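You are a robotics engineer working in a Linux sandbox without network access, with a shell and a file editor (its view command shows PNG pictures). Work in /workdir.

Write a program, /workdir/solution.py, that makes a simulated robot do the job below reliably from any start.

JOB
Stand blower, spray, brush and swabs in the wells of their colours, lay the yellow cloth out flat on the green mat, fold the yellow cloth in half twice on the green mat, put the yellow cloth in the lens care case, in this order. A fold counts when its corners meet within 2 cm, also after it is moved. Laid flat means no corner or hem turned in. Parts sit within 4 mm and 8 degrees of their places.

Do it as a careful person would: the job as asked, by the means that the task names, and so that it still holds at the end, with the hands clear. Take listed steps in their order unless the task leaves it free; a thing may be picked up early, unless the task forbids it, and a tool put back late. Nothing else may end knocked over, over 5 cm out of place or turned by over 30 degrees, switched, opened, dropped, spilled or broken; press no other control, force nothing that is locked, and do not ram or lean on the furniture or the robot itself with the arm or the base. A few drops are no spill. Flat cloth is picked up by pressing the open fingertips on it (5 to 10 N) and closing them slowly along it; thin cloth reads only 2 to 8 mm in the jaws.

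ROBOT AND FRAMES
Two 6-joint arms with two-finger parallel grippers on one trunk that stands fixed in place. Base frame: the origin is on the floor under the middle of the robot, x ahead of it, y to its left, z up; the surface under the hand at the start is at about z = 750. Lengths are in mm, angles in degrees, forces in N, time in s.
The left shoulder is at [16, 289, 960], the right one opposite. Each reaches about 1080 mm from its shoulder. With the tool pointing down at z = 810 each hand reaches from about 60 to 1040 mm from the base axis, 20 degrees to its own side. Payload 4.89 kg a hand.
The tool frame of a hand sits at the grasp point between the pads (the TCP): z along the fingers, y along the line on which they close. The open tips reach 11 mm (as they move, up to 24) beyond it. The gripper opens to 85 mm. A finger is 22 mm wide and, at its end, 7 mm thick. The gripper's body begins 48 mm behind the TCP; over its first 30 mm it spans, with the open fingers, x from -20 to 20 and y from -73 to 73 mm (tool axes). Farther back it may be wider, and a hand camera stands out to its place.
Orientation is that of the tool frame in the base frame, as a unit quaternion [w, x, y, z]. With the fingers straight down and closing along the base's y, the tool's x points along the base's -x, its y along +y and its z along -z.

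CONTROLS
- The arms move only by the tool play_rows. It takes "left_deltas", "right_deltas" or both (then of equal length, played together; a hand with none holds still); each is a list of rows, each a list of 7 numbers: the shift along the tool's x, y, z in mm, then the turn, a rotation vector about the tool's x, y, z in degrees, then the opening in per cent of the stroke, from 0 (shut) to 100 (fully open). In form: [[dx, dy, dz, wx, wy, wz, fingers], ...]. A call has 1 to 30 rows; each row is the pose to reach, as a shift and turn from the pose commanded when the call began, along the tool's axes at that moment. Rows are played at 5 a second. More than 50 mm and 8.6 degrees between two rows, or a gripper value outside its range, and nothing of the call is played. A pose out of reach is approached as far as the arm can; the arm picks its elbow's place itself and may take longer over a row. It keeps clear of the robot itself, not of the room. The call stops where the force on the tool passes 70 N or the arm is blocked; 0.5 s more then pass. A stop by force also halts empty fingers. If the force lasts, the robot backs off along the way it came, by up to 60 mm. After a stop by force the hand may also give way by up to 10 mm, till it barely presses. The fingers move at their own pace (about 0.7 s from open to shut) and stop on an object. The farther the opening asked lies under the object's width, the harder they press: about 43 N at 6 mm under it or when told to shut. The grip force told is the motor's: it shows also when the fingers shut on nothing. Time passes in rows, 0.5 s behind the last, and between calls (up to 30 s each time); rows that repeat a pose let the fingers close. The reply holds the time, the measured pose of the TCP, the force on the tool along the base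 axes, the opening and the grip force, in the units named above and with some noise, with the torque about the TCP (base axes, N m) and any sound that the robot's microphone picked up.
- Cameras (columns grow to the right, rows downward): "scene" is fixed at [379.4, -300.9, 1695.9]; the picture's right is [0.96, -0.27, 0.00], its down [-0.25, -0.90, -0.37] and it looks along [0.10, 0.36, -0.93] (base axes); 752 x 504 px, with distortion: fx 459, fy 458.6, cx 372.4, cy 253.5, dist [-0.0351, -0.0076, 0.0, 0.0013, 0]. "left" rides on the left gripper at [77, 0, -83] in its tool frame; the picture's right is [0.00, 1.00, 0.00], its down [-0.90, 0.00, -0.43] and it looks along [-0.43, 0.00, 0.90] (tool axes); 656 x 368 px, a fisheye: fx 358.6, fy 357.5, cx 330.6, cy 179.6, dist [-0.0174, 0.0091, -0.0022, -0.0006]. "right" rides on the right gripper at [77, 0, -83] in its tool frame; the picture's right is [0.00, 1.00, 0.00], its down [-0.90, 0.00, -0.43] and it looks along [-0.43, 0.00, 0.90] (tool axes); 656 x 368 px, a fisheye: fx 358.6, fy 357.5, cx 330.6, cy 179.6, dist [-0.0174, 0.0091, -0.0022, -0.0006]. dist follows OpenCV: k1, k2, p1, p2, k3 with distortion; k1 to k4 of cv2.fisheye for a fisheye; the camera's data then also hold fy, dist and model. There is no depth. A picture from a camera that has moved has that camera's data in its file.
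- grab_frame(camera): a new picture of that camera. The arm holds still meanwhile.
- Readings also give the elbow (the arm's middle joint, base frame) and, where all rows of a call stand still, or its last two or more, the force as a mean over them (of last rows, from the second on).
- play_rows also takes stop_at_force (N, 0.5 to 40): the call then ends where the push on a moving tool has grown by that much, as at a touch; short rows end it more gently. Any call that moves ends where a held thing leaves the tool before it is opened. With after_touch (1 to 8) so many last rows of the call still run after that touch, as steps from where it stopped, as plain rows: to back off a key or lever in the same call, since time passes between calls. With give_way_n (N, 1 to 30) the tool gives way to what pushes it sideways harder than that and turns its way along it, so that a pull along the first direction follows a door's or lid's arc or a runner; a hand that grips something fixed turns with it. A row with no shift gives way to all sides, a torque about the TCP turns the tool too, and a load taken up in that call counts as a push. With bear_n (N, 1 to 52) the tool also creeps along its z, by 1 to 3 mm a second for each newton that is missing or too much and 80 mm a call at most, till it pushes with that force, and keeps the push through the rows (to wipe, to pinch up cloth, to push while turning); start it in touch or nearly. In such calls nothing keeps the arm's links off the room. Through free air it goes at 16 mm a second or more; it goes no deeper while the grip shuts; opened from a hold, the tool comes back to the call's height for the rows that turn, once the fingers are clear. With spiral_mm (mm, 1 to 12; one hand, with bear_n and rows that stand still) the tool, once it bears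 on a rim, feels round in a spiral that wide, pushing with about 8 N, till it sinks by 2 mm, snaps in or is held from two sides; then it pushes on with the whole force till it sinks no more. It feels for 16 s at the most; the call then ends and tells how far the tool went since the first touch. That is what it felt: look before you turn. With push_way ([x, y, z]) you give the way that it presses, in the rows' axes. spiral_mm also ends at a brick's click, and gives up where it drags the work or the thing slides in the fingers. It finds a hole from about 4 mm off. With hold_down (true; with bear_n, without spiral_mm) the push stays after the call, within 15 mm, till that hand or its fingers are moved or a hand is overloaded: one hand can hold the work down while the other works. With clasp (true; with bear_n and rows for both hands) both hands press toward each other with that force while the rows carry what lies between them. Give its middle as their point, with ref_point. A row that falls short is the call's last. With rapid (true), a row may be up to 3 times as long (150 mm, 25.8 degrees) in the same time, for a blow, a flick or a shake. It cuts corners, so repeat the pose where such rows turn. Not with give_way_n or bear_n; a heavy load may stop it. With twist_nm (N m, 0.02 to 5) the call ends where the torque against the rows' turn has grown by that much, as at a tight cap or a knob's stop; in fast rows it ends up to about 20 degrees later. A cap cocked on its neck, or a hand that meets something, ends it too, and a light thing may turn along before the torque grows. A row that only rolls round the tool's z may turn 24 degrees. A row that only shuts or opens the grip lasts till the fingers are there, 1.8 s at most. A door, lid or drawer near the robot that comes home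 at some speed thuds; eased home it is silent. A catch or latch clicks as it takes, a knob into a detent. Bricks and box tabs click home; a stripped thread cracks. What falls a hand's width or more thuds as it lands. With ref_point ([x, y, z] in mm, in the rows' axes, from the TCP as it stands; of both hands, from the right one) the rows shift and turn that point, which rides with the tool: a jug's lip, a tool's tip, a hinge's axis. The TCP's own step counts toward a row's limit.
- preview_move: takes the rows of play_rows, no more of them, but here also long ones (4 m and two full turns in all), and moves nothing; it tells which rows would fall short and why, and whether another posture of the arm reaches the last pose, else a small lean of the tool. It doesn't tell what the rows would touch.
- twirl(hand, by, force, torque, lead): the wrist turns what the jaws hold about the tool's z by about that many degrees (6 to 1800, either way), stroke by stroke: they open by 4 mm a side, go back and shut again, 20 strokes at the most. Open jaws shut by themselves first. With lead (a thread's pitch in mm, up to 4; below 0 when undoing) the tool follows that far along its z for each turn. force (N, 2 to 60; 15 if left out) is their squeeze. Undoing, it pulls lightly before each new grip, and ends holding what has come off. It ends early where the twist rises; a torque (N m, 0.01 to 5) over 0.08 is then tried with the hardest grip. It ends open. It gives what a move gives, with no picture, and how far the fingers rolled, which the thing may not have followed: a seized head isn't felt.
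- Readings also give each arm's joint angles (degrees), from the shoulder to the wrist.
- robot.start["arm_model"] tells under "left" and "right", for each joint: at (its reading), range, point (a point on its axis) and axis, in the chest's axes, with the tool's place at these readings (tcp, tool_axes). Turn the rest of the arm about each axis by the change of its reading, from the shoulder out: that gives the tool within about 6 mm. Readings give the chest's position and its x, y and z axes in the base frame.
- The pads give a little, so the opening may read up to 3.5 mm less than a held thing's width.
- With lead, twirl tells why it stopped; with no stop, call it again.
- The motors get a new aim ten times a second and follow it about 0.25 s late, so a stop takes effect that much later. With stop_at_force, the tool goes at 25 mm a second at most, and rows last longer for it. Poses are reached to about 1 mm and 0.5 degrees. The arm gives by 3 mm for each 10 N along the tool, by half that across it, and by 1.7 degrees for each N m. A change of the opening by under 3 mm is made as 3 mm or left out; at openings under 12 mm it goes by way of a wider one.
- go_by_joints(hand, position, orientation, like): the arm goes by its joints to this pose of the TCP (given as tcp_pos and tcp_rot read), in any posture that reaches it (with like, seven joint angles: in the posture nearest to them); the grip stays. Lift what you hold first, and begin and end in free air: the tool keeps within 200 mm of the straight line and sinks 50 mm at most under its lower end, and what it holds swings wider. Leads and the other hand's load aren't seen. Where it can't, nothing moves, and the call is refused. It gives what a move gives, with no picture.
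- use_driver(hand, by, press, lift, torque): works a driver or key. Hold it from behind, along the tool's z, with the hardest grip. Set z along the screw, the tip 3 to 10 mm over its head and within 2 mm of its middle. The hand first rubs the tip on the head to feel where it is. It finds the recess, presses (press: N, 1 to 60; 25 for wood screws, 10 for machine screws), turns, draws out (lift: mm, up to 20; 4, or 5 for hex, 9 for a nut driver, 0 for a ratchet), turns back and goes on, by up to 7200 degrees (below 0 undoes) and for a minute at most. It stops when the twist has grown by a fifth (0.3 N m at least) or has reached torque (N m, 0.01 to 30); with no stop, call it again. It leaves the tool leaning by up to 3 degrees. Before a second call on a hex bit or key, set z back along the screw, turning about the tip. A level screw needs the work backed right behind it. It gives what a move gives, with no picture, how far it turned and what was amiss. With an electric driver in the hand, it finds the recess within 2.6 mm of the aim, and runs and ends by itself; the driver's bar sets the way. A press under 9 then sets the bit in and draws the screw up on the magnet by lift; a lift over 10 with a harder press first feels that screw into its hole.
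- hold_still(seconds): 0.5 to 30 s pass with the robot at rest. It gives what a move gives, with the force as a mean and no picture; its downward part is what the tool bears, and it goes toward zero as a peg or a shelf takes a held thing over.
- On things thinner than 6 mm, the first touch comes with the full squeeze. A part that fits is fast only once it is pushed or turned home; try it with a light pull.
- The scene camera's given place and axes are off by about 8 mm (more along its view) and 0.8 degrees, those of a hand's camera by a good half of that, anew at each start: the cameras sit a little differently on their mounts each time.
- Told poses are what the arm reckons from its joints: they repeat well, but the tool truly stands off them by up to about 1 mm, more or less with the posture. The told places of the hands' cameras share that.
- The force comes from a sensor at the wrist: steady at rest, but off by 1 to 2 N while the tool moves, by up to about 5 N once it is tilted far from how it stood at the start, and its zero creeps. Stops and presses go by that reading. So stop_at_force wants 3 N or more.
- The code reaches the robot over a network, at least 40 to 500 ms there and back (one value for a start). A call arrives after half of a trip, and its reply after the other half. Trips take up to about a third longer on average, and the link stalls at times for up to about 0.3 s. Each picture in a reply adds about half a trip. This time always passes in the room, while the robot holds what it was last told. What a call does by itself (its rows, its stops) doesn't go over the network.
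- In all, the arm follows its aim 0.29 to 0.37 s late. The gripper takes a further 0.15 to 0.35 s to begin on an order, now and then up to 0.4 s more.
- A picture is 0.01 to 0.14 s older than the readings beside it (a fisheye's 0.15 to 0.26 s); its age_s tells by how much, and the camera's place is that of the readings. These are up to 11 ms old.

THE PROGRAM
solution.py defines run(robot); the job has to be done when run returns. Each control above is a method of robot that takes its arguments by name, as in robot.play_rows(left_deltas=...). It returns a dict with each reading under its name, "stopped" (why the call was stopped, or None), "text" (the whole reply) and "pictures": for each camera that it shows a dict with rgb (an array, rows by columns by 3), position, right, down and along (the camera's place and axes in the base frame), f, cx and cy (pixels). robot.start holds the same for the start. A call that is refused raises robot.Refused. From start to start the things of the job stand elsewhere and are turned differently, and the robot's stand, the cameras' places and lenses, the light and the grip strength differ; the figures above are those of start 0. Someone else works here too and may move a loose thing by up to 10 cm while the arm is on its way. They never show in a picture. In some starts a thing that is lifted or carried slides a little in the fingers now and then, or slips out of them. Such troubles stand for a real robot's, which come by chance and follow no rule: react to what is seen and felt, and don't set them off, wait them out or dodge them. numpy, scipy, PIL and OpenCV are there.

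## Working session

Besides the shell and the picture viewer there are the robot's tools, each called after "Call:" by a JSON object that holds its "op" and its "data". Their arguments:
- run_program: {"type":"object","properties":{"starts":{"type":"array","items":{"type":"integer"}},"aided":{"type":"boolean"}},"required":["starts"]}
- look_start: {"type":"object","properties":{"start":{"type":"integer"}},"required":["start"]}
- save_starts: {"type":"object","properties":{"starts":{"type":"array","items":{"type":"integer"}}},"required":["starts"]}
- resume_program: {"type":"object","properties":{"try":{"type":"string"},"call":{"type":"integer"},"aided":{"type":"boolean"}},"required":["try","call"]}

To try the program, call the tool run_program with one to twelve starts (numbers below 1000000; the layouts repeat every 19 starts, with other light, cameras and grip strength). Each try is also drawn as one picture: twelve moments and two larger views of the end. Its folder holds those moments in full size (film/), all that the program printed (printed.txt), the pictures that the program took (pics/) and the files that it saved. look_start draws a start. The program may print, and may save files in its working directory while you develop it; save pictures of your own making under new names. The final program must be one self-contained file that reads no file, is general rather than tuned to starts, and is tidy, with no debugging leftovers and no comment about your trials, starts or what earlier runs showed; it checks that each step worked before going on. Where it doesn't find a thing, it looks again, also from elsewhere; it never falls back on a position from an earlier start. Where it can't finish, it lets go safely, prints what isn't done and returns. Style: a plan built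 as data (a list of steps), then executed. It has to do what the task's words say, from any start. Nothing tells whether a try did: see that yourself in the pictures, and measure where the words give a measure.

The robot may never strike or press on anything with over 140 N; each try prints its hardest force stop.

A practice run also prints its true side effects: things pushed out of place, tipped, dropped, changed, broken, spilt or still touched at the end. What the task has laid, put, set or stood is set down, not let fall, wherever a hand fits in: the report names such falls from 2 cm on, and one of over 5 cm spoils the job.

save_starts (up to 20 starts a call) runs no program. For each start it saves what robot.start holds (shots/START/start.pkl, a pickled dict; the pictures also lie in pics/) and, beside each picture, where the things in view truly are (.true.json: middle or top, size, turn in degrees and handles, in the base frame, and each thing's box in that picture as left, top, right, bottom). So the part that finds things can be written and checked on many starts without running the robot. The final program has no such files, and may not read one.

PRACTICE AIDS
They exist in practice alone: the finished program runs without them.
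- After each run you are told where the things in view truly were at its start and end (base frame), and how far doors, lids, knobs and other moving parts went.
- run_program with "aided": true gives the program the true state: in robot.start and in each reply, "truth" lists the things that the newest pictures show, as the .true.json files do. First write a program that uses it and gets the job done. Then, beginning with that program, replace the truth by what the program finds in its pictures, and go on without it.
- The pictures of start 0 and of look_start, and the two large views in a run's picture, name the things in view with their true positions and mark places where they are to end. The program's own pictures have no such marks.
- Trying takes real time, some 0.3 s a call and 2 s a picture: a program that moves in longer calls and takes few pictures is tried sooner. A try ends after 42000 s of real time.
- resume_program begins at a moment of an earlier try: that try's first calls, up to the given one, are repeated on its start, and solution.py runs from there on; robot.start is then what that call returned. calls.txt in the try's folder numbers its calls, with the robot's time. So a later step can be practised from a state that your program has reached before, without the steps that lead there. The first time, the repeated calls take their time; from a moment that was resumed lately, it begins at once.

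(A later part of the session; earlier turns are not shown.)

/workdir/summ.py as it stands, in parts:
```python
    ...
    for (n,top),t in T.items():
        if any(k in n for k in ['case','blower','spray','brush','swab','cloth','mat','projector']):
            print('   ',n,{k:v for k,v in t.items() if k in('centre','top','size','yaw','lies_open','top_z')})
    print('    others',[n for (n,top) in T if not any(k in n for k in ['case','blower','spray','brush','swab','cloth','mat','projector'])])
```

View /tmp/m0.jpg

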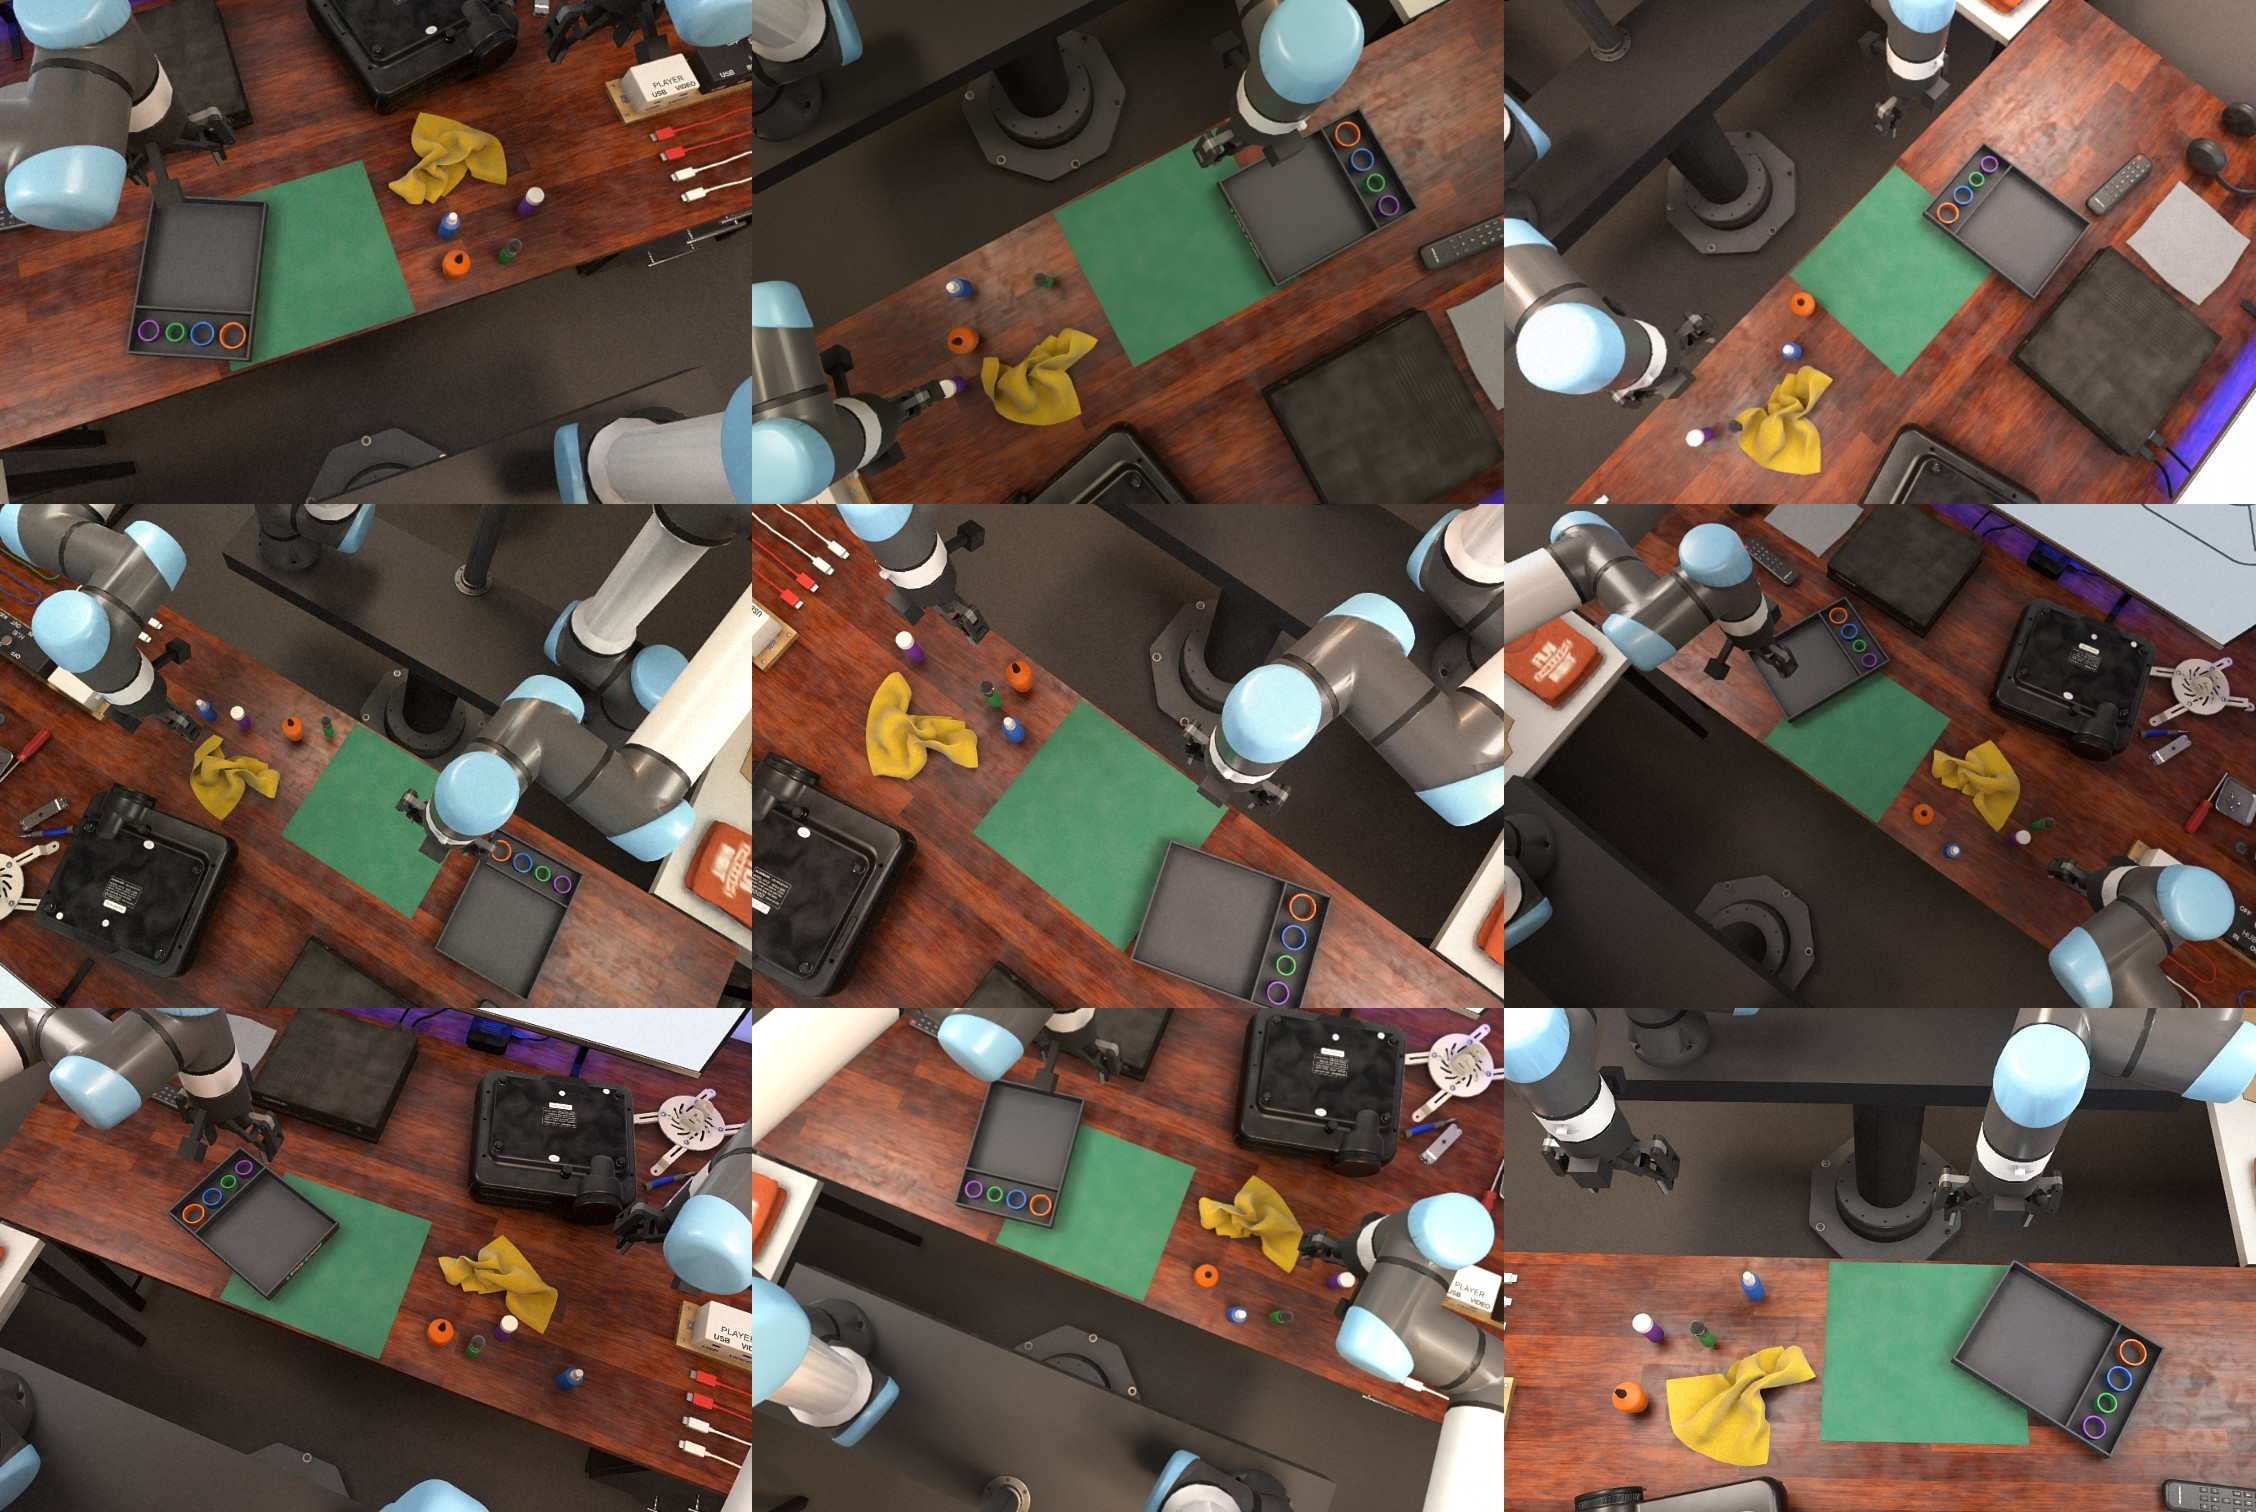

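View /tmp/m1.jpg

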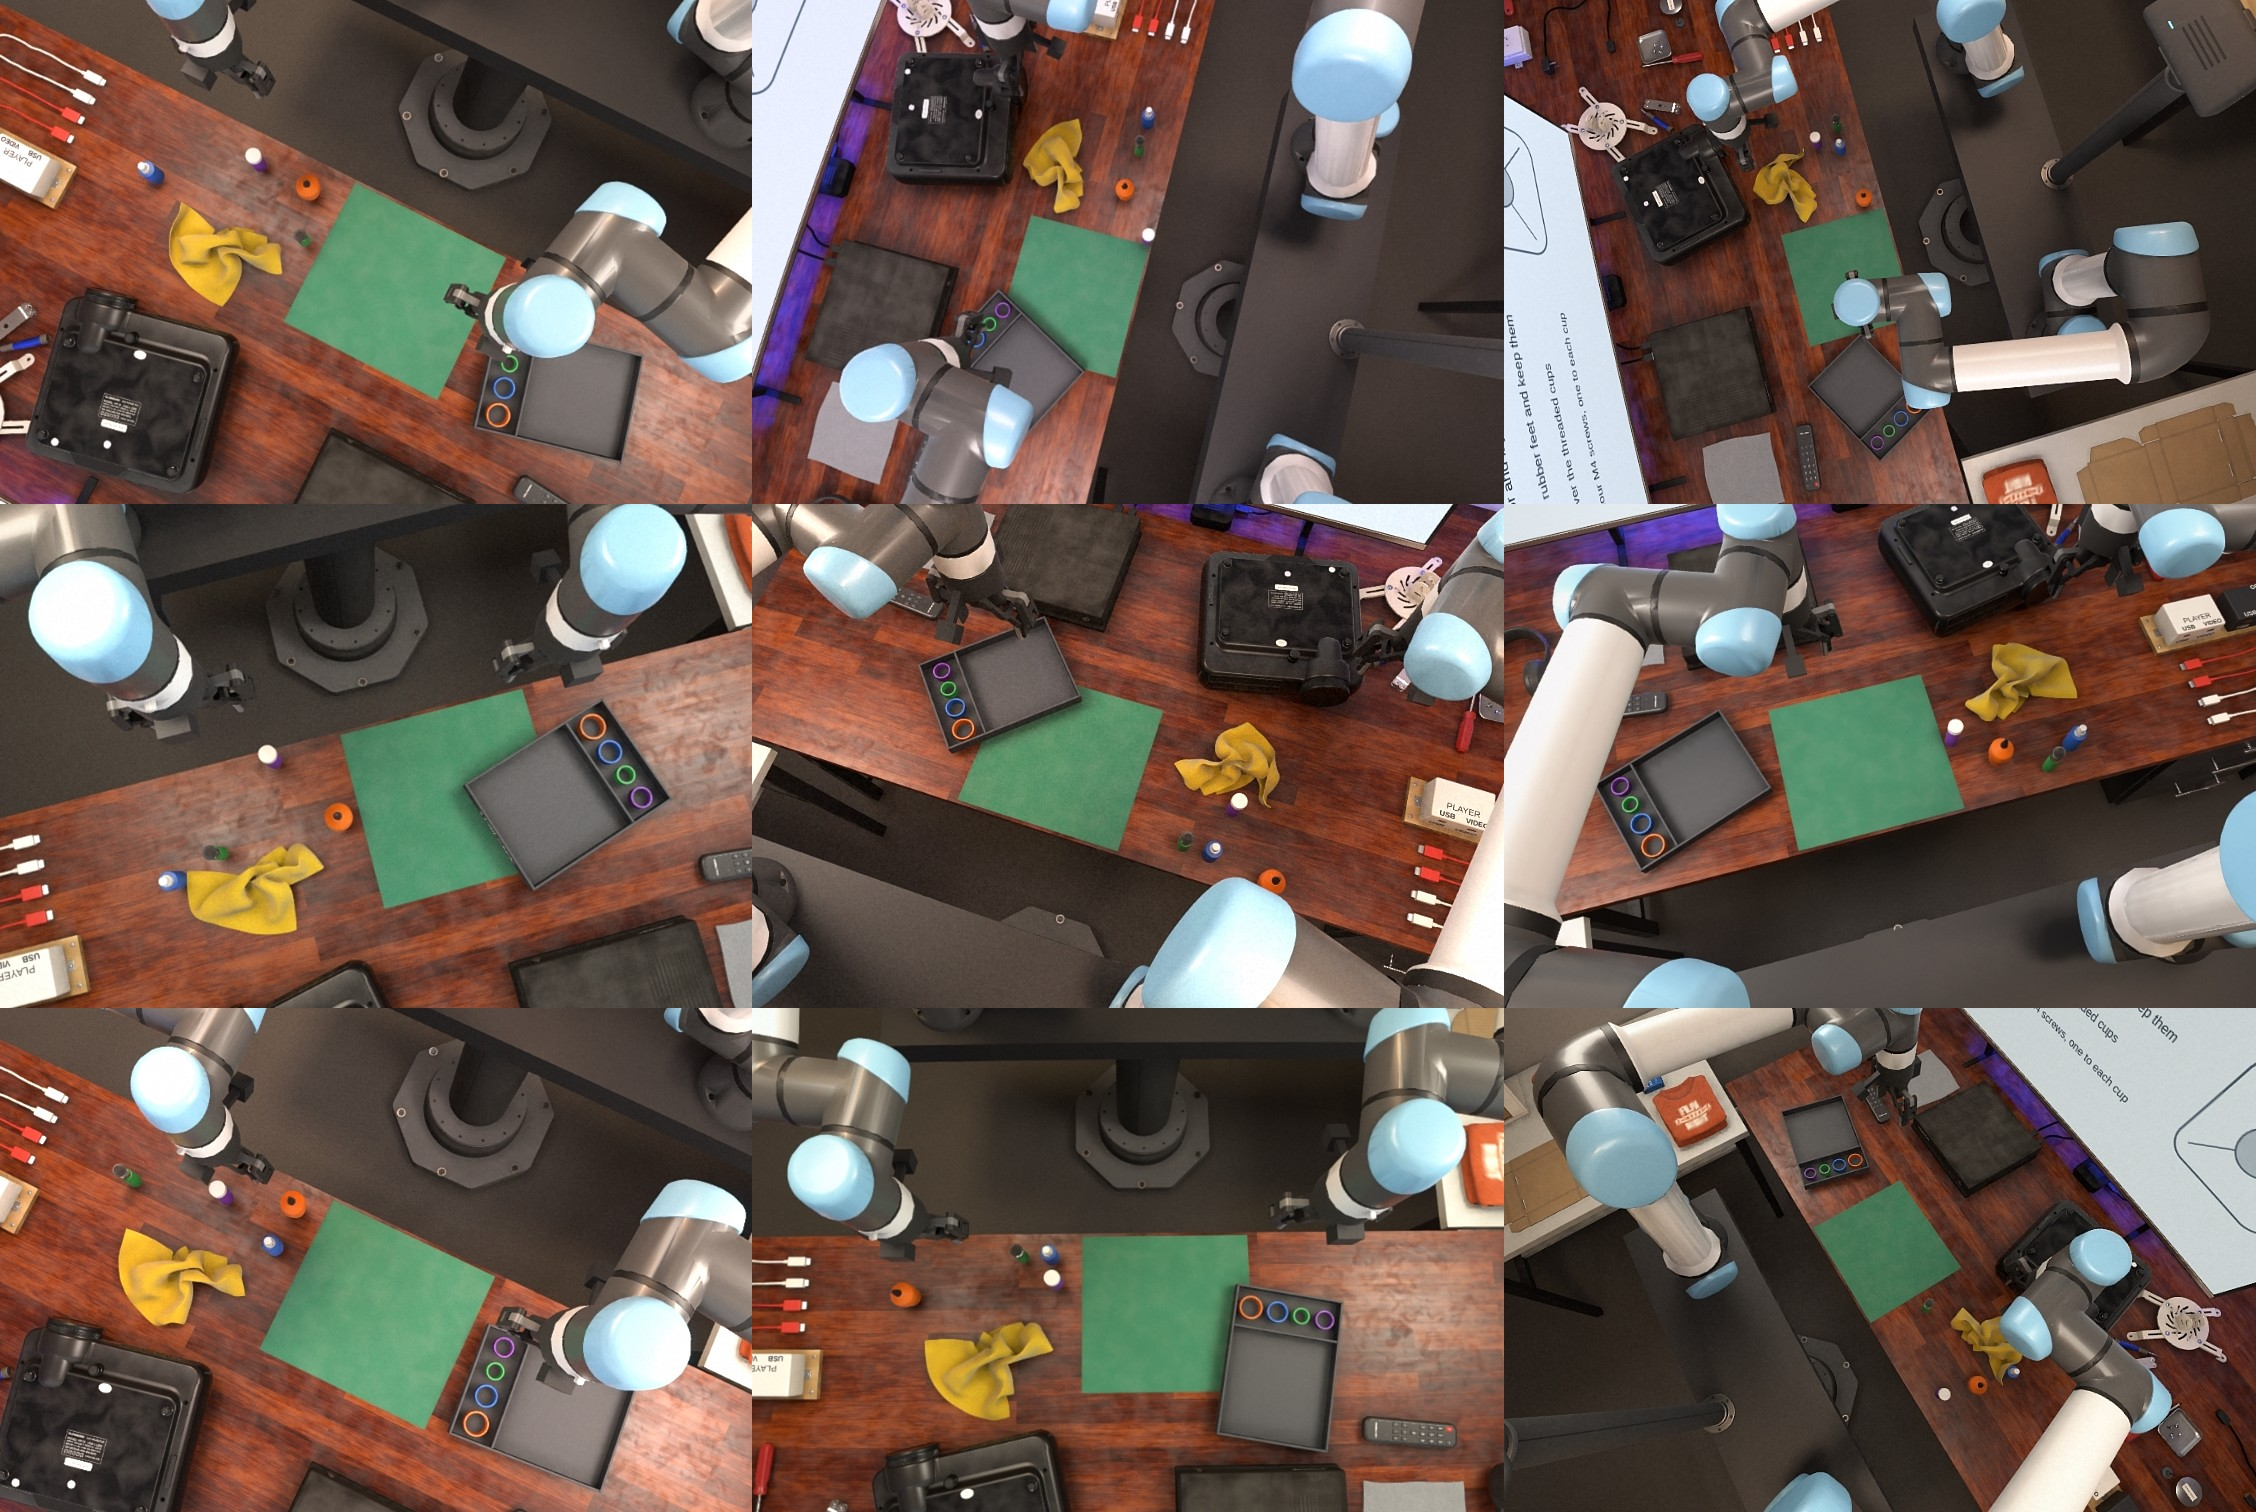

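```bash
cd /workdir; cat > truth.py <<'E'
import json,pickle,sys,numpy as np
def load(s):
    T={}
    for c in ['scene','left','right']:
        for t in json.load(open(f'/workdir/shots/{s}/pics/000_{c}.true.json'))['things']:
            T.setdefault(t['name']+('_top' if 'top' in t else ''),t)
    return T
def rect(c,size,yaw):
    a=np.radians(yaw);R=np.array([[np.cos(a),-np.sin(a)],[np.sin(a),np.cos(a)]])
    return np.array([R@np.array([sx*size[0]/2,sy*size[1]/2])+c[:2] for sx,sy in[(1,1),(-1,1),(-1,-1),(1,-1)]])
E
cat > plotl.py <<'E'
from truth import *
import cv2
W=np.full((4*330,5*440,3),255,np.uint8)
for s in range(19):
    T=load(s); m=np.array(T['green mat_top']['top'])
    ox,oy=(s%5)*440,(s//5)*330
    def P(p): return (int(ox+220-(p[1]-m[1])*0.4),int(oy+220-(p[0]-m[0])*0.4))
    def poly(pts,col): cv2.polylines(W,[np.array([P(p) for p in pts])],True,col,1,cv2.LINE_AA)
    t=T['green mat_top'];poly(rect(m,t['size'],t['yaw']),(0,150,0))
    t=T['lens care case'];poly(rect(np.array(t['centre']),t['size'],t['yaw']),(0,0,0))
    t2=T['lens care case_top'];poly(rect(np.array(t2['top']),t2['size'],t2['yaw']),(100,100,100))
    if 'projector' in T:
        p=T['projector'];poly(rect(np.array(p['centre']),p['size'],p['yaw']),(0,0,0))
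    for n,col in [('orange air blower',(0,128,255)),('blue spray bottle',(255,0,0)),('green lens brush',(0,200,0)),('purple swab tube',(200,0,200))]:
        if n in T: cv2.circle(W,P(T[n]['centre']),int(T[n]['size'][0]*.2),col,-1)
    c=T['yellow cloth'];poly(c['own_corners'],(0,180,200))
    cv2.putText(W,f"{s} mat {m[0]:.0f},{m[1]:.0f}",(ox+5,oy+20),0,.6,(0,0,0),1)
    cv2.rectangle(W,(ox,oy),(ox+440,oy+330),(200,200,200))
    oc=np.array(c['own_corners'])
    print(s,m,T['green mat_top']['size'],'case',t['centre'],t['yaw'],t['tilt'],'| cloth',c['lies_open'],np.linalg.norm(oc-np.roll(oc,1,0),axis=1).round(),oc[:,2],c['top_z'], (oc[:,:2]-m[:2]).round().astype(int).tolist())
cv2.imwrite('/tmp/lay.png',W)
E
python3 plotl.py
```

```text
0 [544.  60. 752.] [320.0, 296.0] case [581.0, 244.0, 766.0] -1.0 1 | cloth 0.39 [119.  86. 137. 212.] [751. 751. 751. 751.] 800.0 [[85, -194], [22, -253], [-1, -388], [176, -271]]
1 [544.  10. 752.] [320.0, 296.0] case [565.0, 178.0, 766.0] 69.0 1 | cloth 0.4 [152.  85. 115. 210.] [751. 751. 751. 751.] 795.0 [[83, -207], [34, -277], [22, -391], [208, -294]]
2 [594.  60. 752.] [320.0, 296.0] case [632.0, 308.0, 765.0] 0.0 1 | cloth 0.33 [109.  93.  71. 167.] [751. 751. 782. 753.] 797.0 [[87, -205], [39, -285], [27, -348], [173, -272]]
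3 [694.  60. 752.] [320.0, 296.0] case [794.0, 278.0, 765.0] 92.0 1 | cloth 0.36 [154.  89. 108. 186.] [751. 751. 811. 752.] 811.0 [[55, -268], [-14, -325], [-19, -415], [155, -385]]
4 [494. 110. 752.] [320.0, 296.0] case [523.0, 428.0, 764.0] 93.0 0 | cloth 0.35 [111.  85.  89. 180.] [751. 751. 759. 753.] 802.0 [[93, -232], [40, -298], [43, -387], [191, -285]]
5 [644.  60. 752.] [320.0, 296.0] case [655.0, 334.0, 765.0] 18.0 0 | cloth 0.38 [142.  97. 128. 168.] [751. 751. 759. 751.] 798.0 [[65, -238], [15, -321], [10, -449], [148, -353]]
6 [694.  10. 752.] [320.0, 296.0] case [779.0, 188.0, 766.0] -112.0 1 | cloth 0.39 [111.  81. 126. 209.] [751. 751. 751. 751.] 800.0 [[68, -199], [19, -263], [-8, -386], [160, -261]]
7 [544.  10. 752.] [320.0, 296.0] case [563.0, 177.0, 766.0] -19.0 1 | cloth 0.35 [121.  94. 136. 207.] [751. 751. 751. 755.] 810.0 [[86, -210], [36, -290], [3, -422], [169, -298]]
8 [494.  60. 752.] [320.0, 296.0] case [535.0, 241.0, 766.0] 98.0 1 | cloth 0.37 [110.  88. 136. 212.] [751. 751. 751. 754.] 803.0 [[89, -206], [37, -277], [14, -411], [176, -274]]
9 [644.  60. 752.] [320.0, 296.0] case [654.0, 271.0, 766.0] -32.0 1 | cloth 0.43 [135.  95. 127. 211.] [751. 751. 751. 752.] 801.0 [[56, -195], [30, -286], [61, -409], [184, -238]]
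10 [644.  10. 752.] [320.0, 296.0] case [677.0, 358.0, 764.0] -167.0 0 | cloth 0.38 [114.  91. 144. 210.] [751. 751. 780. 754.] 804.0 [[76, -218], [20, -290], [36, -430], [175, -275]]
11 [544.  60. 752.] [320.0, 296.0] case [635.0, 244.0, 766.0] -118.0 1 | cloth 0.37 [ 93.  89. 152. 186.] [751. 751. 788. 753.] 808.0 [[94, -195], [48, -271], [94, -411], [172, -246]]
12 [544. 110. 752.] [320.0, 296.0] case [568.0, 440.0, 764.0] 29.0 0 | cloth 0.34 [138.  94. 110. 168.] [751. 751. 781. 751.] 795.0 [[81, -189], [30, -268], [24, -374], [169, -295]]
13 [644.  60. 752.] [320.0, 296.0] case [686.0, 236.0, 766.0] 17.0 1 | cloth 0.34 [ 96.  86. 128. 203.] [751. 751. 754. 752.] 807.0 [[62, -257], [16, -330], [11, -458], [145, -306]]
14 [494.  10. 752.] [320.0, 296.0] case [593.0, 179.0, 766.0] 41.0 1 | cloth 0.32 [135.  95. 104. 166.] [751. 751. 788. 751.] 797.0 [[58, -223], [12, -306], [7, -403], [148, -324]]
15 [494.  10. 752.] [320.0, 296.0] case [517.0, 356.0, 764.0] 20.0 0 | cloth 0.39 [132.  88. 134. 189.] [751. 751. 751. 751.] 799.0 [[60, -242], [16, -318], [15, -452], [159, -330]]
16 [694.  10. 752.] [320.0, 296.0] case [718.0, 335.0, 764.0] -176.0 0 | cloth 0.38 [105.  92. 155. 184.] [751. 751. 770. 751.] 800.0 [[83, -239], [31, -315], [60, -466], [158, -312]]
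17 [694.  10. 752.] [320.0, 296.0] case [797.0, 215.0, 765.0] 80.0 1 | cloth 0.43 [131.  88. 152. 213.] [751. 751. 757. 751.] 797.0 [[72, -233], [21, -305], [50, -454], [189, -293]]
18 [494. 160. 752.] [320.0, 296.0] case [513.0, 549.0, 764.0] 167.0 0 | cloth 0.29 [103.  86. 112. 185.] [751. 751. 780. 752.] 810.0 [[80, -277], [57, -360], [51, -468], [169, -328]]
```

View /tmp/lay.png

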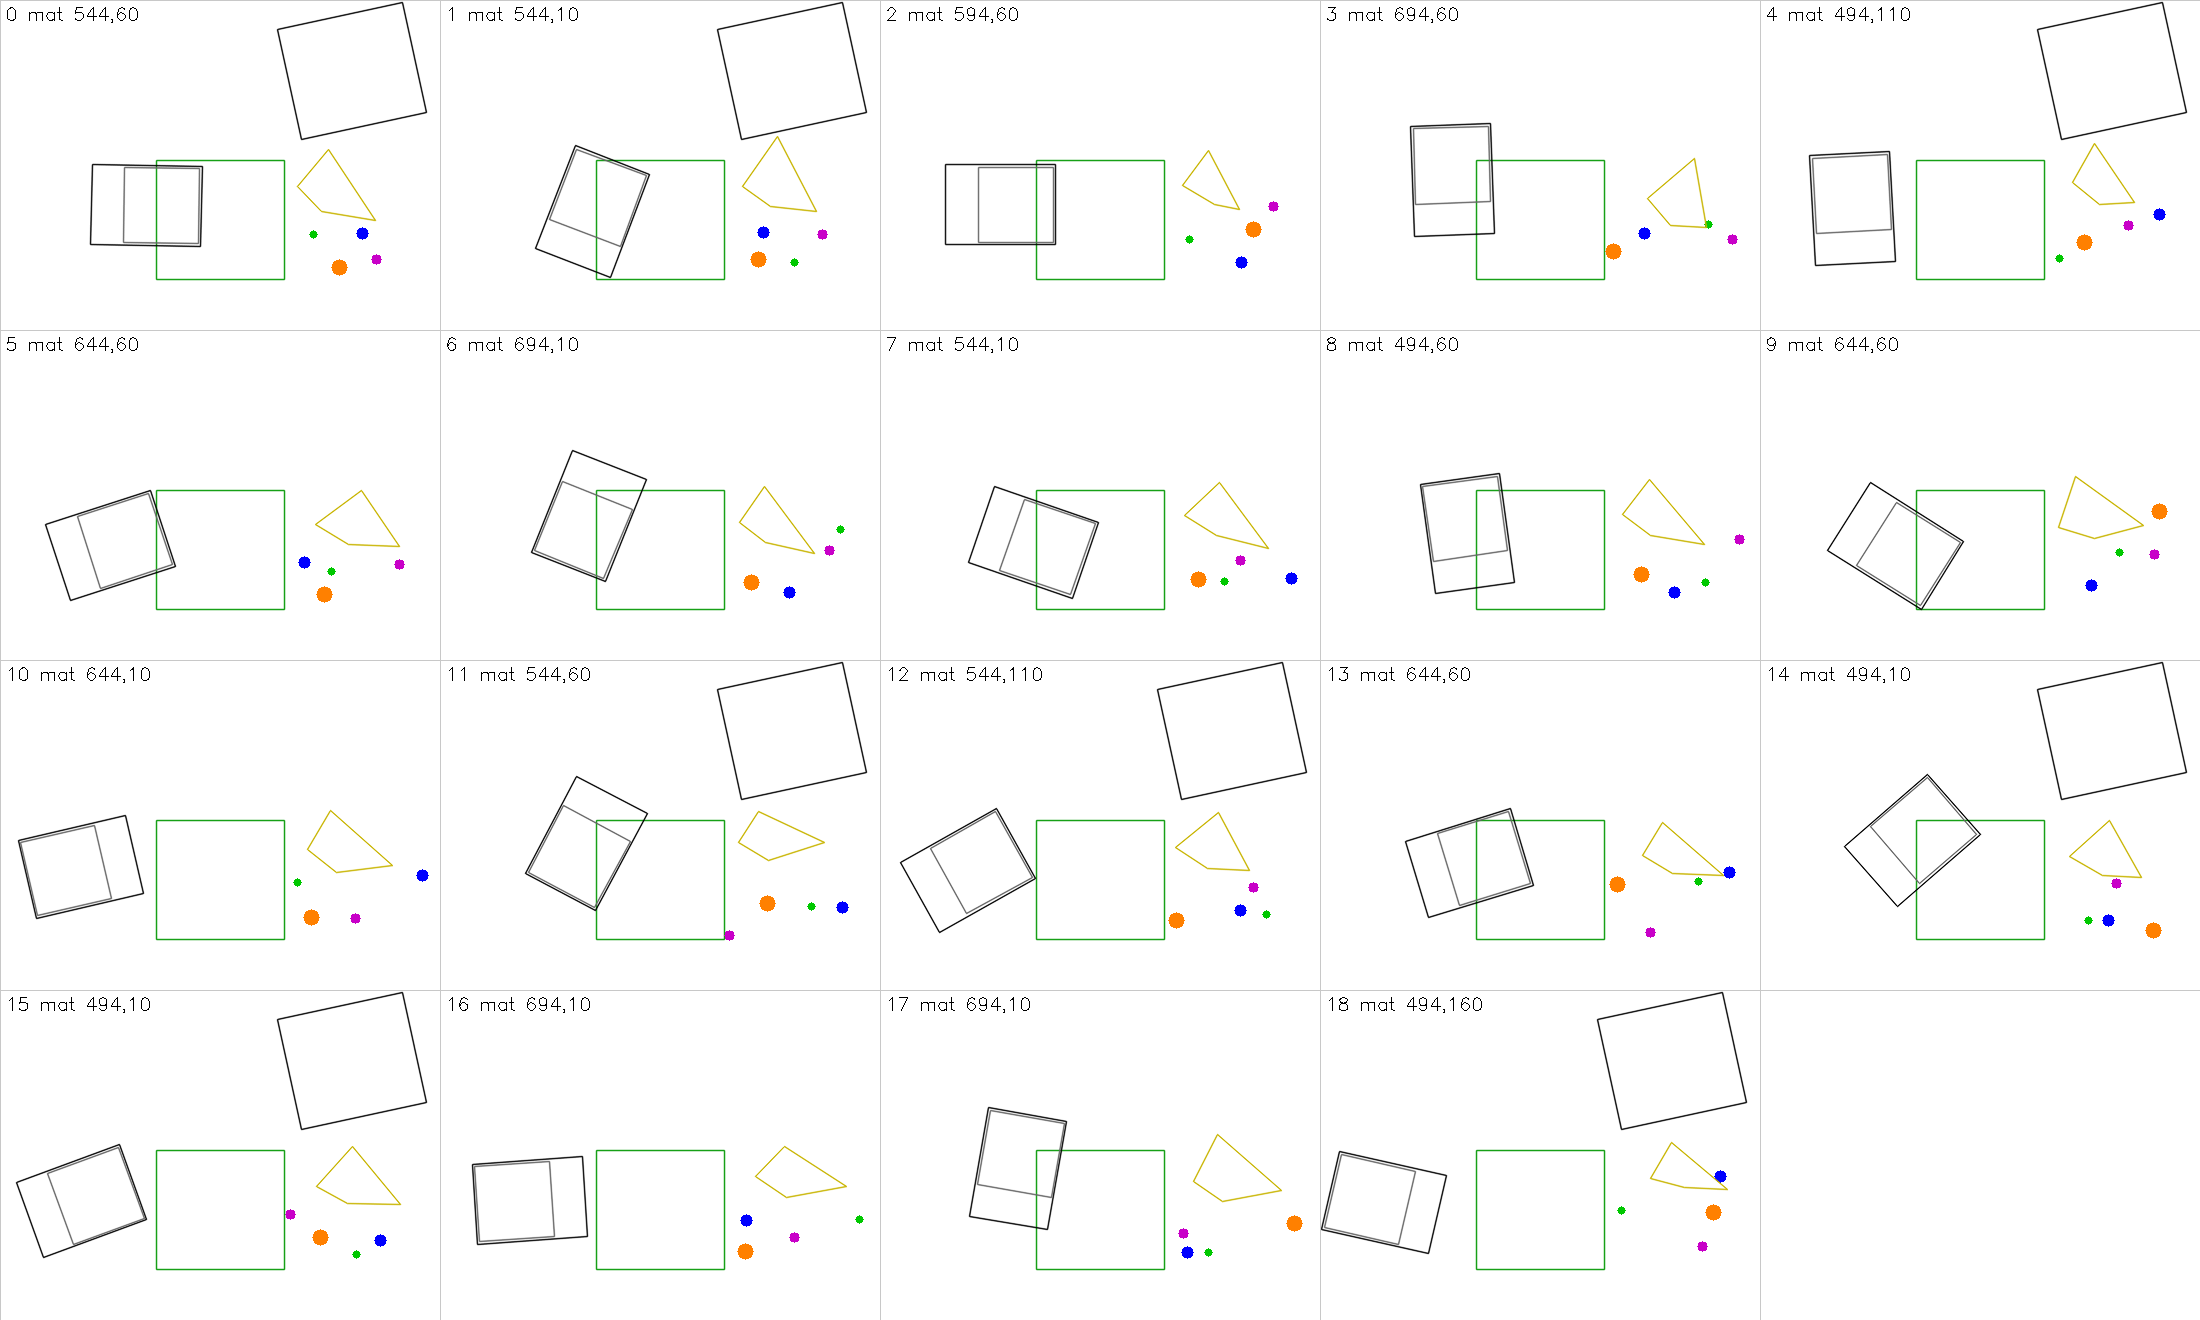

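```bash
mkdir -p /workdir/dev && cd /workdir/dev && cat > base0.py <<'E'
import time, pickle
import numpy as np, cv2
from scipy.spatial.transform import Rotation as Rot, Slerp
SIDES=('left','right')
def down(yaw=0., tilt=0., tilt_dir=0.):
    R=Rot.from_euler('z',yaw,degrees=True)*Rot.from_matrix(np.diag([-1.,1,-1]))
    if tilt:
        a=np.radians(tilt_dir)
        R=Rot.from_rotvec(np.radians(tilt)*np.array([np.sin(a),-np.cos(a),0]))*R
    return R
class Bot:
    def __init__(s,robot):
        s.r=robot; s.last=robot.start; s.n=0; s.log=[]
        s.grip={h:min(100,s.last[h+'_width']/0.85) for h in SIDES}
        s.read=dict(robot.start)
    def take(s,rep):
        s.last=rep; s.read.update({k:v for k,v in rep.items() if k!='pictures'}); return rep
    def pos(s,h): return np.array(s.read[h+'_tcp_pos'],float)
    def rot(s,h):
        w,x,y,z=s.read[h+'_tcp_rot']; return Rot.from_quat([x,y,z,w])
    def force(s,h): return np.array(s.read[h+'_contact_force'],float)
    def width(s,h): return s.read[h+'_width']
    def path(s,paths,step=45.,turn=8.,hold=0,**kw):
        """paths: {hand: [(pos,rot,grip mm),...]} equal lengths"""
        n=len(next(iter(paths.values())))
        cur={h:(s.pos(h),s.rot(h),s.grip[h]) for h in paths}
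        rows={h:[] for h in paths}
        for i in range(n):
            tg={}
            for h in paths:
                p,R,g=paths[h][i]
                tg[h]=(cur[h][0] if p is None else np.array(p,float),cur[h][1] if R is None else R,cur[h][2] if g is None else min(100,g/0.85))
            k=max(max(int(np.ceil(max(np.linalg.norm(tg[h][0]-cur[h][0])/step,np.degrees((cur[h][1].inv()*tg[h][1]).magnitude())/turn))) for h in paths),1)
            for h in paths:
                rv=(cur[h][1].inv()*tg[h][1]).as_rotvec()
                for j in range(1,k+1):
                    u=j/k
                    rows[h].append((cur[h][0]+(tg[h][0]-cur[h][0])*u,cur[h][1]*Rot.from_rotvec(rv*u),cur[h][2]+(tg[h][2]-cur[h][2])*u))
            cur=tg
        for h in paths: rows[h]+= [rows[h][-1]]*hold
        return s.play(rows,**kw)
    def play(s,rows,**kw):
        N=len(next(iter(rows.values())))
        for a in range(0,N,30):
            args={}
            for h in rows:
                p0,R0=s.pos(h),s.rot(h)
                args[h+'_deltas']=[[*map(float,R0.inv().apply(p-p0)),*map(float,(R0.inv()*R).as_rotvec(degrees=True)),float(np.clip(g,0,100))] for p,R,g in rows[h][a:a+30]]
                s.grip[h]=rows[h][a:a+30][-1][2]
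            rep=s.take(s.r.play_rows(**args,**kw))
            if rep['stopped']: print('stopped:',rep['stopped']); break
        return rep
    def go(s,h,p=None,R=None,g=None,**kw): return s.path({h:[(p,R,g)]},**kw)
    def snap(s,cam,tag=''):
        rep=s.take(s.r.grab_frame(camera=cam)); pic=rep['pictures'][cam]
        s.n+=1
        with open(f'snap{s.n:03d}_{cam}_{tag}.pkl','wb') as f: pickle.dump({'pic':pic,'read':s.read},f)
        return pic
    def truth(s,name,top=False):
        for t in s.read.get('truth',[]) if isinstance(s.read.get('truth'),list) else s.read['truth']['things']:
            if t['name']==name and ('top' in t)==top: return t
    def say(s,tag):
        print(f"[{s.read['time_s']:.1f}|{time.time()-T0:.0f}] {tag}",*[f"{h[0]}:{s.pos(h).round(1).tolist()} F{s.force(h).round(1).tolist()} w{s.width(h)}" for h in SIDES],flush=True)
T0=time.time()
E
cat > e1.py <<'E'
def run(robot):
    import os
    print(os.getcwd(), os.listdir('.'), os.path.exists('/workdir/dev'))
    b=Bot(robot)
    print([k for k in robot.start]); print(dir(robot))
    b.say('start')
    rep=b.go('right',(560,-240,950),down(0)); b.say('m')
    print(rep['text']); print(rep.keys(), rep['pictures'].keys())
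    b.snap('right','a'); b.say('snap'); print(b.last['text']); print(b.last.keys())
    b.go('right',(640,-230,880),down(0)); b.say('m');b.snap('right','b')
    b.go('right',(470,-250,900),down(0)); b.say('m');b.snap('right','c')
    b.go('left',(581,340,860),down(0)); b.say('m');b.snap('left','d')
    b.go('left',(581,340,860),down(-80)); b.say('m');b.snap('left','e')
    b.go('left',(581,240,900),down(90,30,180)); b.say('m');b.snap('left','e')
    b.go('left',(500,400,1000),down(0)); b.say('m')
    b.go('right',(400,-100,900),down(0,0)); b.say('m')
    b.go('right',(420,-120,830),down(-90,35,-90)); b.say('m');b.snap('right','f')
    b.snap('scene','g')
    r=robot.preview_move(right_deltas=[[0,500,0,0,0,0,100],[-500,500,0,0,0,0,100],[-900,500,0,0,0,0,100]]); print(r)
    r=robot.hold_still(seconds=5); b.take(r); b.say('held')
E
cat base0.py e1.py > ../solution.py
```

```text
(no output)
```

Call:
{"op": "run_program", "data": {"starts": [0], "aided": true}}

```text
start 0: the program ran to its end; ended at 38 s after 19 calls; force stops 0; side effects: none; picture: runs/002_start0/film.png
truly, at the start (base frame, mm): lens care case middle [581.0, 244.0, 766.0], turned -1.0 degrees; orange air blower middle [425.0, -238.0, 799.0], turned 104.0 degrees; blue spray bottle middle [510.0, -295.0, 791.0], turned 121.0 degrees; green lens brush middle [509.0, -173.0, 794.0], turned -173.0 degrees; purple swab tube middle [445.0, -330.0, 787.0], turned 134.0 degrees; yellow cloth middle [618.0, -223.0, 764.0], its own corners [[629.0, -134.0, 751.0], [566.0, -193.0, 751.0], [543.0, -328.0, 751.0], [720.0, -211.0, 751.0]], 39% lying open; green mat top [544.0, 60.0, 752.0], turned -90.0 degrees; lens care case top [580.0, 206.0, 757.0], turned -1.0 degrees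; tilt foot middle [826.0, -306.0, 857.0], turned -78.0 degrees; lens cap middle [783.0, -383.0, 822.0], turned -78.0 degrees; focus ring middle [792.0, -381.0, 822.0], turned to 20.0 degrees (shut 0.0, open 120.0); rubber foot middle [831.0, -172.0, 868.0], turned -78.0 degrees; rubber foot middle [880.0, -395.0, 868.0], turned -78.0 degrees; projector middle [917.0, -270.0, 810.0], turned -78.0 degrees; console power button middle [824.0, 107.0, 788.0], slid to -0.0 (shut 0.0, open 2.0); dust filter middle [915.0, -125.0, 817.0], turned -78.0 degrees
truly, at the end (base frame, mm): lens care case middle [581.0, 244.0, 766.0], turned -1.0 degrees; orange air blower middle [425.0, -238.0, 799.0], turned 104.0 degrees; blue spray bottle middle [510.0, -295.0, 791.0], turned 121.0 degrees; green lens brush middle [509.0, -173.0, 794.0], turned -173.0 degrees; purple swab tube middle [445.0, -330.0, 787.0], turned 134.0 degrees; yellow cloth middle [618.0, -223.0, 764.0], its own corners [[629.0, -134.0, 751.0], [566.0, -193.0, 751.0], [543.0, -328.0, 751.0], [720.0, -211.0, 751.0]], 39% lying open; green mat top [544.0, 60.0, 752.0], turned -90.0 degrees; lens care case top [580.0, 206.0, 757.0], turned -1.0 degrees; remote control middle [770.0, 500.0, 759.0], turned -6.0 degrees; rubber foot middle [831.0, -172.0, 868.0], turned -78.0 degrees; lens cap middle [783.0, -383.0, 822.0], turned -78.0 degrees; tilt foot middle [826.0, -306.0, 857.0], turned -78.0 degrees
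truly, parts that move: focus ring turns from 0 (shut) to 120 (open) degrees: 20 at the start, 20 to 20 on the way, 20 at the end; console power button slides from 0 (shut) to 2 (open) mm: -0 at the start, -0 to -0 on the way, -0 at the end
0.9] w85.1 r:[399.2, -99.0, 900.2] F[0.0, -0.9, -0.6] w85.1
[29.6|60] m l:[500.2, 401.0, 999.8] F[-0.8, -0.6, -0.5] w85.1 r:[421.2, -120.9, 830.1] F[1.1, -0.8, 1.8] w85.1
{'stopped': None, 'text': 'right hand would fall short: row 1, 2, 3 (row 1: joint 3 at its end (1 is at the shoulder); short by 51.0 mm and 0.0 degrees; no clear posture reaches the last pose from here)', 'right hand would fall short': 'row 1, 2, 3 (row 1: joint 3 at its end (1 is at the shoulder); short by 51.0 mm and 0.0 degrees; no clear posture reaches the last pose from here)', 'truth': [{'name': 'lens care case', 'centre': [581.0, 244.0, 766.0], 'size': [200.0, 275.0, 28.0], 'yaw': -1.0, 'tilt': 1, 'foot_top_z': [750.0, 781.0]}, {'name': 'orange air blower', 'centre': [425.0, -238.0, 799.0], 'size': [44.0, 44.0, 98.0], 'yaw': 104.0, 'tilt': 0, 'foot_top_z': [750.0, 848.0]}, {'name': 'blue spray bottle', 'centre': [510.0, -295.0, 791.0], 'size': [30.0, 30.0, 83.0], 'yaw': 121.0, 'tilt': 0, 'foot_top_z': [750.0, 833.0]}, {'name': 'green lens brush', 'centre': [509.0, -173.0, 794.0], 'size': [23.0, 23.0, 88.0], 'yaw': -173.0, 'tilt': 0, 'foot_top_z': [750.0, 838.0]}, {'name': 'purple swab tube', 'centre': [445.0, -330.0, 787.0], 'size': [28.0, 28.0, 74.0], 'yaw': 134.0, 'tilt': 0, 'foot_top_z': [750.0, 824.0]}, {'name': 'yellow cloth', 'centre': [618.0, -223.0, 764.0], 'corners': [[720.0, -211.0, 751.0], [588.0, -128.0, 754.0], [543.0, -328.0, 751.0], [633.0, -334.0, 758.0]], 'top_z': 800.0, 'own_corners': [[629.0, -134.0, 751.0], [566.0, -193.0, 751.0], [543.0, -328.0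, 751.0], [720.0, -211.0, 751.0]], 'lies_open': 0.39}, {'name': 'green mat', 'top': [544.0, 60.0, 752.0], 'size': [320.0, 296.0], 'yaw': -90.0}, {'name': 'lens care case', 'top': [580.0, 206.0, 757.0], 'size': [188.0, 188.0], 'yaw': -1.0}, {'name': 'remote control', 'centre': [770.0, 500.0, 759.0], 'size': [46.0, 175.0, 17.0], 'yaw': -6.0, 'tilt': 0, 'foot_top_z': [750.0, 767.0]}, {'name': 'rubber foot', 'centre': [831.0, -172.0, 868.0], 'size': [10.0, 10.0, 5.0], 'yaw': -78.0, 'tilt': 0, 'foot_top_z': [865.0, 870.0]}, {'name': 'lens cap', 'centre': [783.0, -383.0, 822.0], 'size': [90.0, 90.0, 8.0], 'yaw': -78.0, 'tilt': 90, 'foot_top_z': [777.0, 867.0]}, {'name': 'tilt foot', 'centre': [826.0, -306.0, 857.0], 'size': [18.0, 18.0, 18.0], 'yaw': -78.0, 'tilt': 0, 'foot_top_z': [848.0, 866.0]}], 'pictures': {}}
[37.3|78] held l:[500.2, 401.0, 999.8] F[-0.6, -0.6, -0.8] w85.1 r:[421.1, -120.9, 830.1] F[1.3, -0.6, 1.9] w85.1
```

```bash
cd /workdir; ls runs/002_start0 runs/002_start0/*/; cut -c1-600 runs/002_start0/printed.txt; head -5 runs/002_start0/calls.txt | cut -c1-300
```

```text
runs/002_start0:
calls.txt
film
film.png
pics
printed.txt
snap001_right_a.pkl
snap002_right_b.pkl
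snap003_right_c.pkl
snap004_left_d.pkl
snap005_left_e.pkl
snap006_left_e.pkl
snap007_right_f.pkl
snap008_scene_g.pkl
solution.py

runs/002_start0/film/:
00_0s.png
01_7s.png
02_7s.png
03_14s.png
04_20s.png
05_20s.png
06_26s.png
07_26s.png
08_31s.png
09_37s.png
10_37s.png
11_38s.png

runs/002_start0/pics/:
000_left.json
000_left.png
000_right.json
000_right.png
000_scene.json
000_scene.png
002_right.json
002_right.png
004_right.json
004_right.png
007_right.json
007_right.png
009_left.json
009_left.png
012_left.json
012_left.png
015_left.json
015_left.png
020_right.json
020_right.png
021_scene.json
021_scene.png
/workdir/runs/002_start0 ['.link', 'solution.py', 'printed.txt', 'pics'] True
['stopped', 'text', 'time_s', 'left_tcp_pos', 'left_tcp_rot', 'left_contact_force', 'left_moment', 'left_width', 'left_grasp_force', 'left_joint angles', 'left_elbow', 'right_tcp_pos', 'right_tcp_rot', 'right_contact_force', 'right_moment', 'right_width', 'right_grasp_force', 'right_joint angles', 'right_elbow', 'chest position', 'chest axes', 'truth', 'pictures', 'arm_model']
['Refused', '__class__', '__delattr__', '__dict__', '__dir__', '__doc__', '__eq__', '__firstlineno__', '__format__', '__ge__', '__getattr__', '__getattribute__', '__getstate__', '__gt__', '__hash__', '__init__', '__init_subclass__', '__le__', '__lt__', '__module__', '__ne__', '__new__', '__reduce__', '__reduce_ex__', '__repr__', '__setattr__', '__sizeof__', '__static_attributes__', '__str__', '__subclasshook__', '__weakref__', '_answer', '_n', 'start']
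[0.0|0] start l:[597.4, 97.6, 1074.7] F[0.0, 0.0, 0.0] w85.1 r:[643.7, -316.0, 1030.2] F[0.0, 0.0, 0.0] w85.1
[1.7|3] m l:[597.3, 97.6, 1074.7] F[0.3, 0.1, -0.1] w85.1 r:[559.5, -240.0, 949.6] F[0.3, -0.1, 0.4] w85.1
time_s: 1.7
left_tcp_pos: [597.3, 97.6, 1074.7]
left_tcp_rot: [-0.003, -0.004, 1.0, -0.002]
left_contact_force: [0.3, 0.1, -0.1]
left_moment: [-0.02, 0.04, -0.01]
left_width: 85.1
left_grasp_force: 0.1
left_joint angles: [18.5, 16.9, 0.0, 80.3, 97.0, 89.7, 19.0]
left_elbow: [174.9, 373.9, 1367.1]
right_tcp_pos: [559.5, -240.0, 949.6]
right_tcp_rot: [0.0, 0.0, 1.0, -0.001]
right_contact_force: [0.3, -0.1, 0.4]
right_moment: [0.04, 0.03, 0.0]
right_width: 85.1
right_grasp_force: 0.0
right_joint angles: [5.2, 9.4, 0.0, 109.1, 118.6, 90.1, 5.3]
right_elbow: [129.1, -407.0, 1379.1]
right joints allow a turn about the tool's z of: [170.0, -180.0]
chest position: [-0.0, 0.0, 960.0]
chest axes: [[1.0, 0.0, 0.0001], [0.0, 1.0, 0.0], [-0.0001, 0.0, 1.0]]
dict_keys(['stopped', 'text', 'time_s', 'left_tcp_pos', 'left_tcp_rot', 'left_contact_force', 'left_moment', 'left_width', 'left_grasp_force', 'left_joint angles', 'left_elbow', 'right_tcp_pos', 'right_tcp_rot', 'right_contact_force', 'right_moment', 'right_width', 'right_grasp_force', 'right_joint angles', 'right_elbow', "right joints allow a turn about the tool's z of", 'chest position', 'chest axes', 'truth', 'pictures']) dict_keys([])
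[1.7|5] snap l:[597.3, 97.6, 1074.7] F[0.3, 0.1, -0.1] w85.1 r:[559.5, -240.0, 949.6] F[0.3, -0.1, 0.4] w85.1
taken
dict_keys(['stopped', 'text', 'taken', 'truth', 'pictures'])
[4.0|9] m l:[597.4, 97.7, 1074.8] F[0.2, -0.3, -0.4] w85.1 r:[640.8, -229.6, 880.0] F[-0.2, 0.2, -0.2] w85.1
[6.7|15] m l:[597.4, 97.4, 1074.6] F[0.0, 0.2, -1.0] w85.1 r:[469.4, -250.2, 899.2] F[0.4, -0.1, -0.3] w85.1
[10.0|22] m l:[580.5, 341.4, 860.2] F[-0.3, -0.7, -0.3] w85.1 r:[469.5, -250.3, 899.5] F[0.4, 0.0, 0.1] w85.1
[14.0|30] m l:[580.8, 338.7, 860.2] F[-0.3, -0.6, -1.2] w85.1 r:[469.5, -250.4, 899.5] F[0.3, 0.0, 0.2] w85.1
[20.1|42] m l:[582.4, 239.7, 899.4] F[1.2, 0.8, -0.4] w85.1 r:[469.5, -250.4, 899.5] F[0.5, -0.2, 0.5] w85.1
[24.2|50] m l:[500.3, 401.0, 1000.0] F[-0.7, 0.0, -0.5] w85.1 r:[469.6, -250.3, 899.4] F[0.5, 0.2, 0.3] w85.1
[26.1|53] m l:[500.1, 401.1, 999.8] F[-0.5, -0.4, -0.9] w85.1 r:[399.2, -99.0, 900.2] F[0.0, -0.9, -0.6] w85.1
[29.6|60] m l:[500.2, 401.0, 999.8] F[-0.8, -0.6, -0.5] w85.1 r:[421.2, -120.9, 830.1] F[1.1, -0.8, 1.8] w85.1
{'stopped': None, 'text': 'right hand would fall short: row 1, 2, 3 (row 1: joint 3 at its end (1 is at the shoulder); short by 51.0 mm and 0.0 degrees; no clear posture reaches the last pose from here)', 'right hand would fall short': 'row 1, 2, 3 (row 1: joint 3 at its end (1 is at the shoulder); short by 51.0 mm and 0.0 degrees; no clear posture reaches the last pose from here)', 'truth': [{'name': 'lens care case', 'centre': [581.0, 244.0, 766.0], 'size': [200.0, 275.0, 28.0], 'yaw': -1.0, 'tilt': 1, 'foot_top_z': [750.0, 781.0]}, {'name': 'orange air blower', 'centre': [425.0, -238.0, 799
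[37.3|78] held l:[500.2, 401.0, 999.8] F[-0.6, -0.6, -0.8] w85.1 r:[421.1, -120.9, 830.1] F[1.3, -0.6, 1.9] w85.1
1 1.7 s play_rows
2 2.1 s grab_frame
3 4.0 s play_rows
4 4.4 s grab_frame
5 6.7 s play_rows
```

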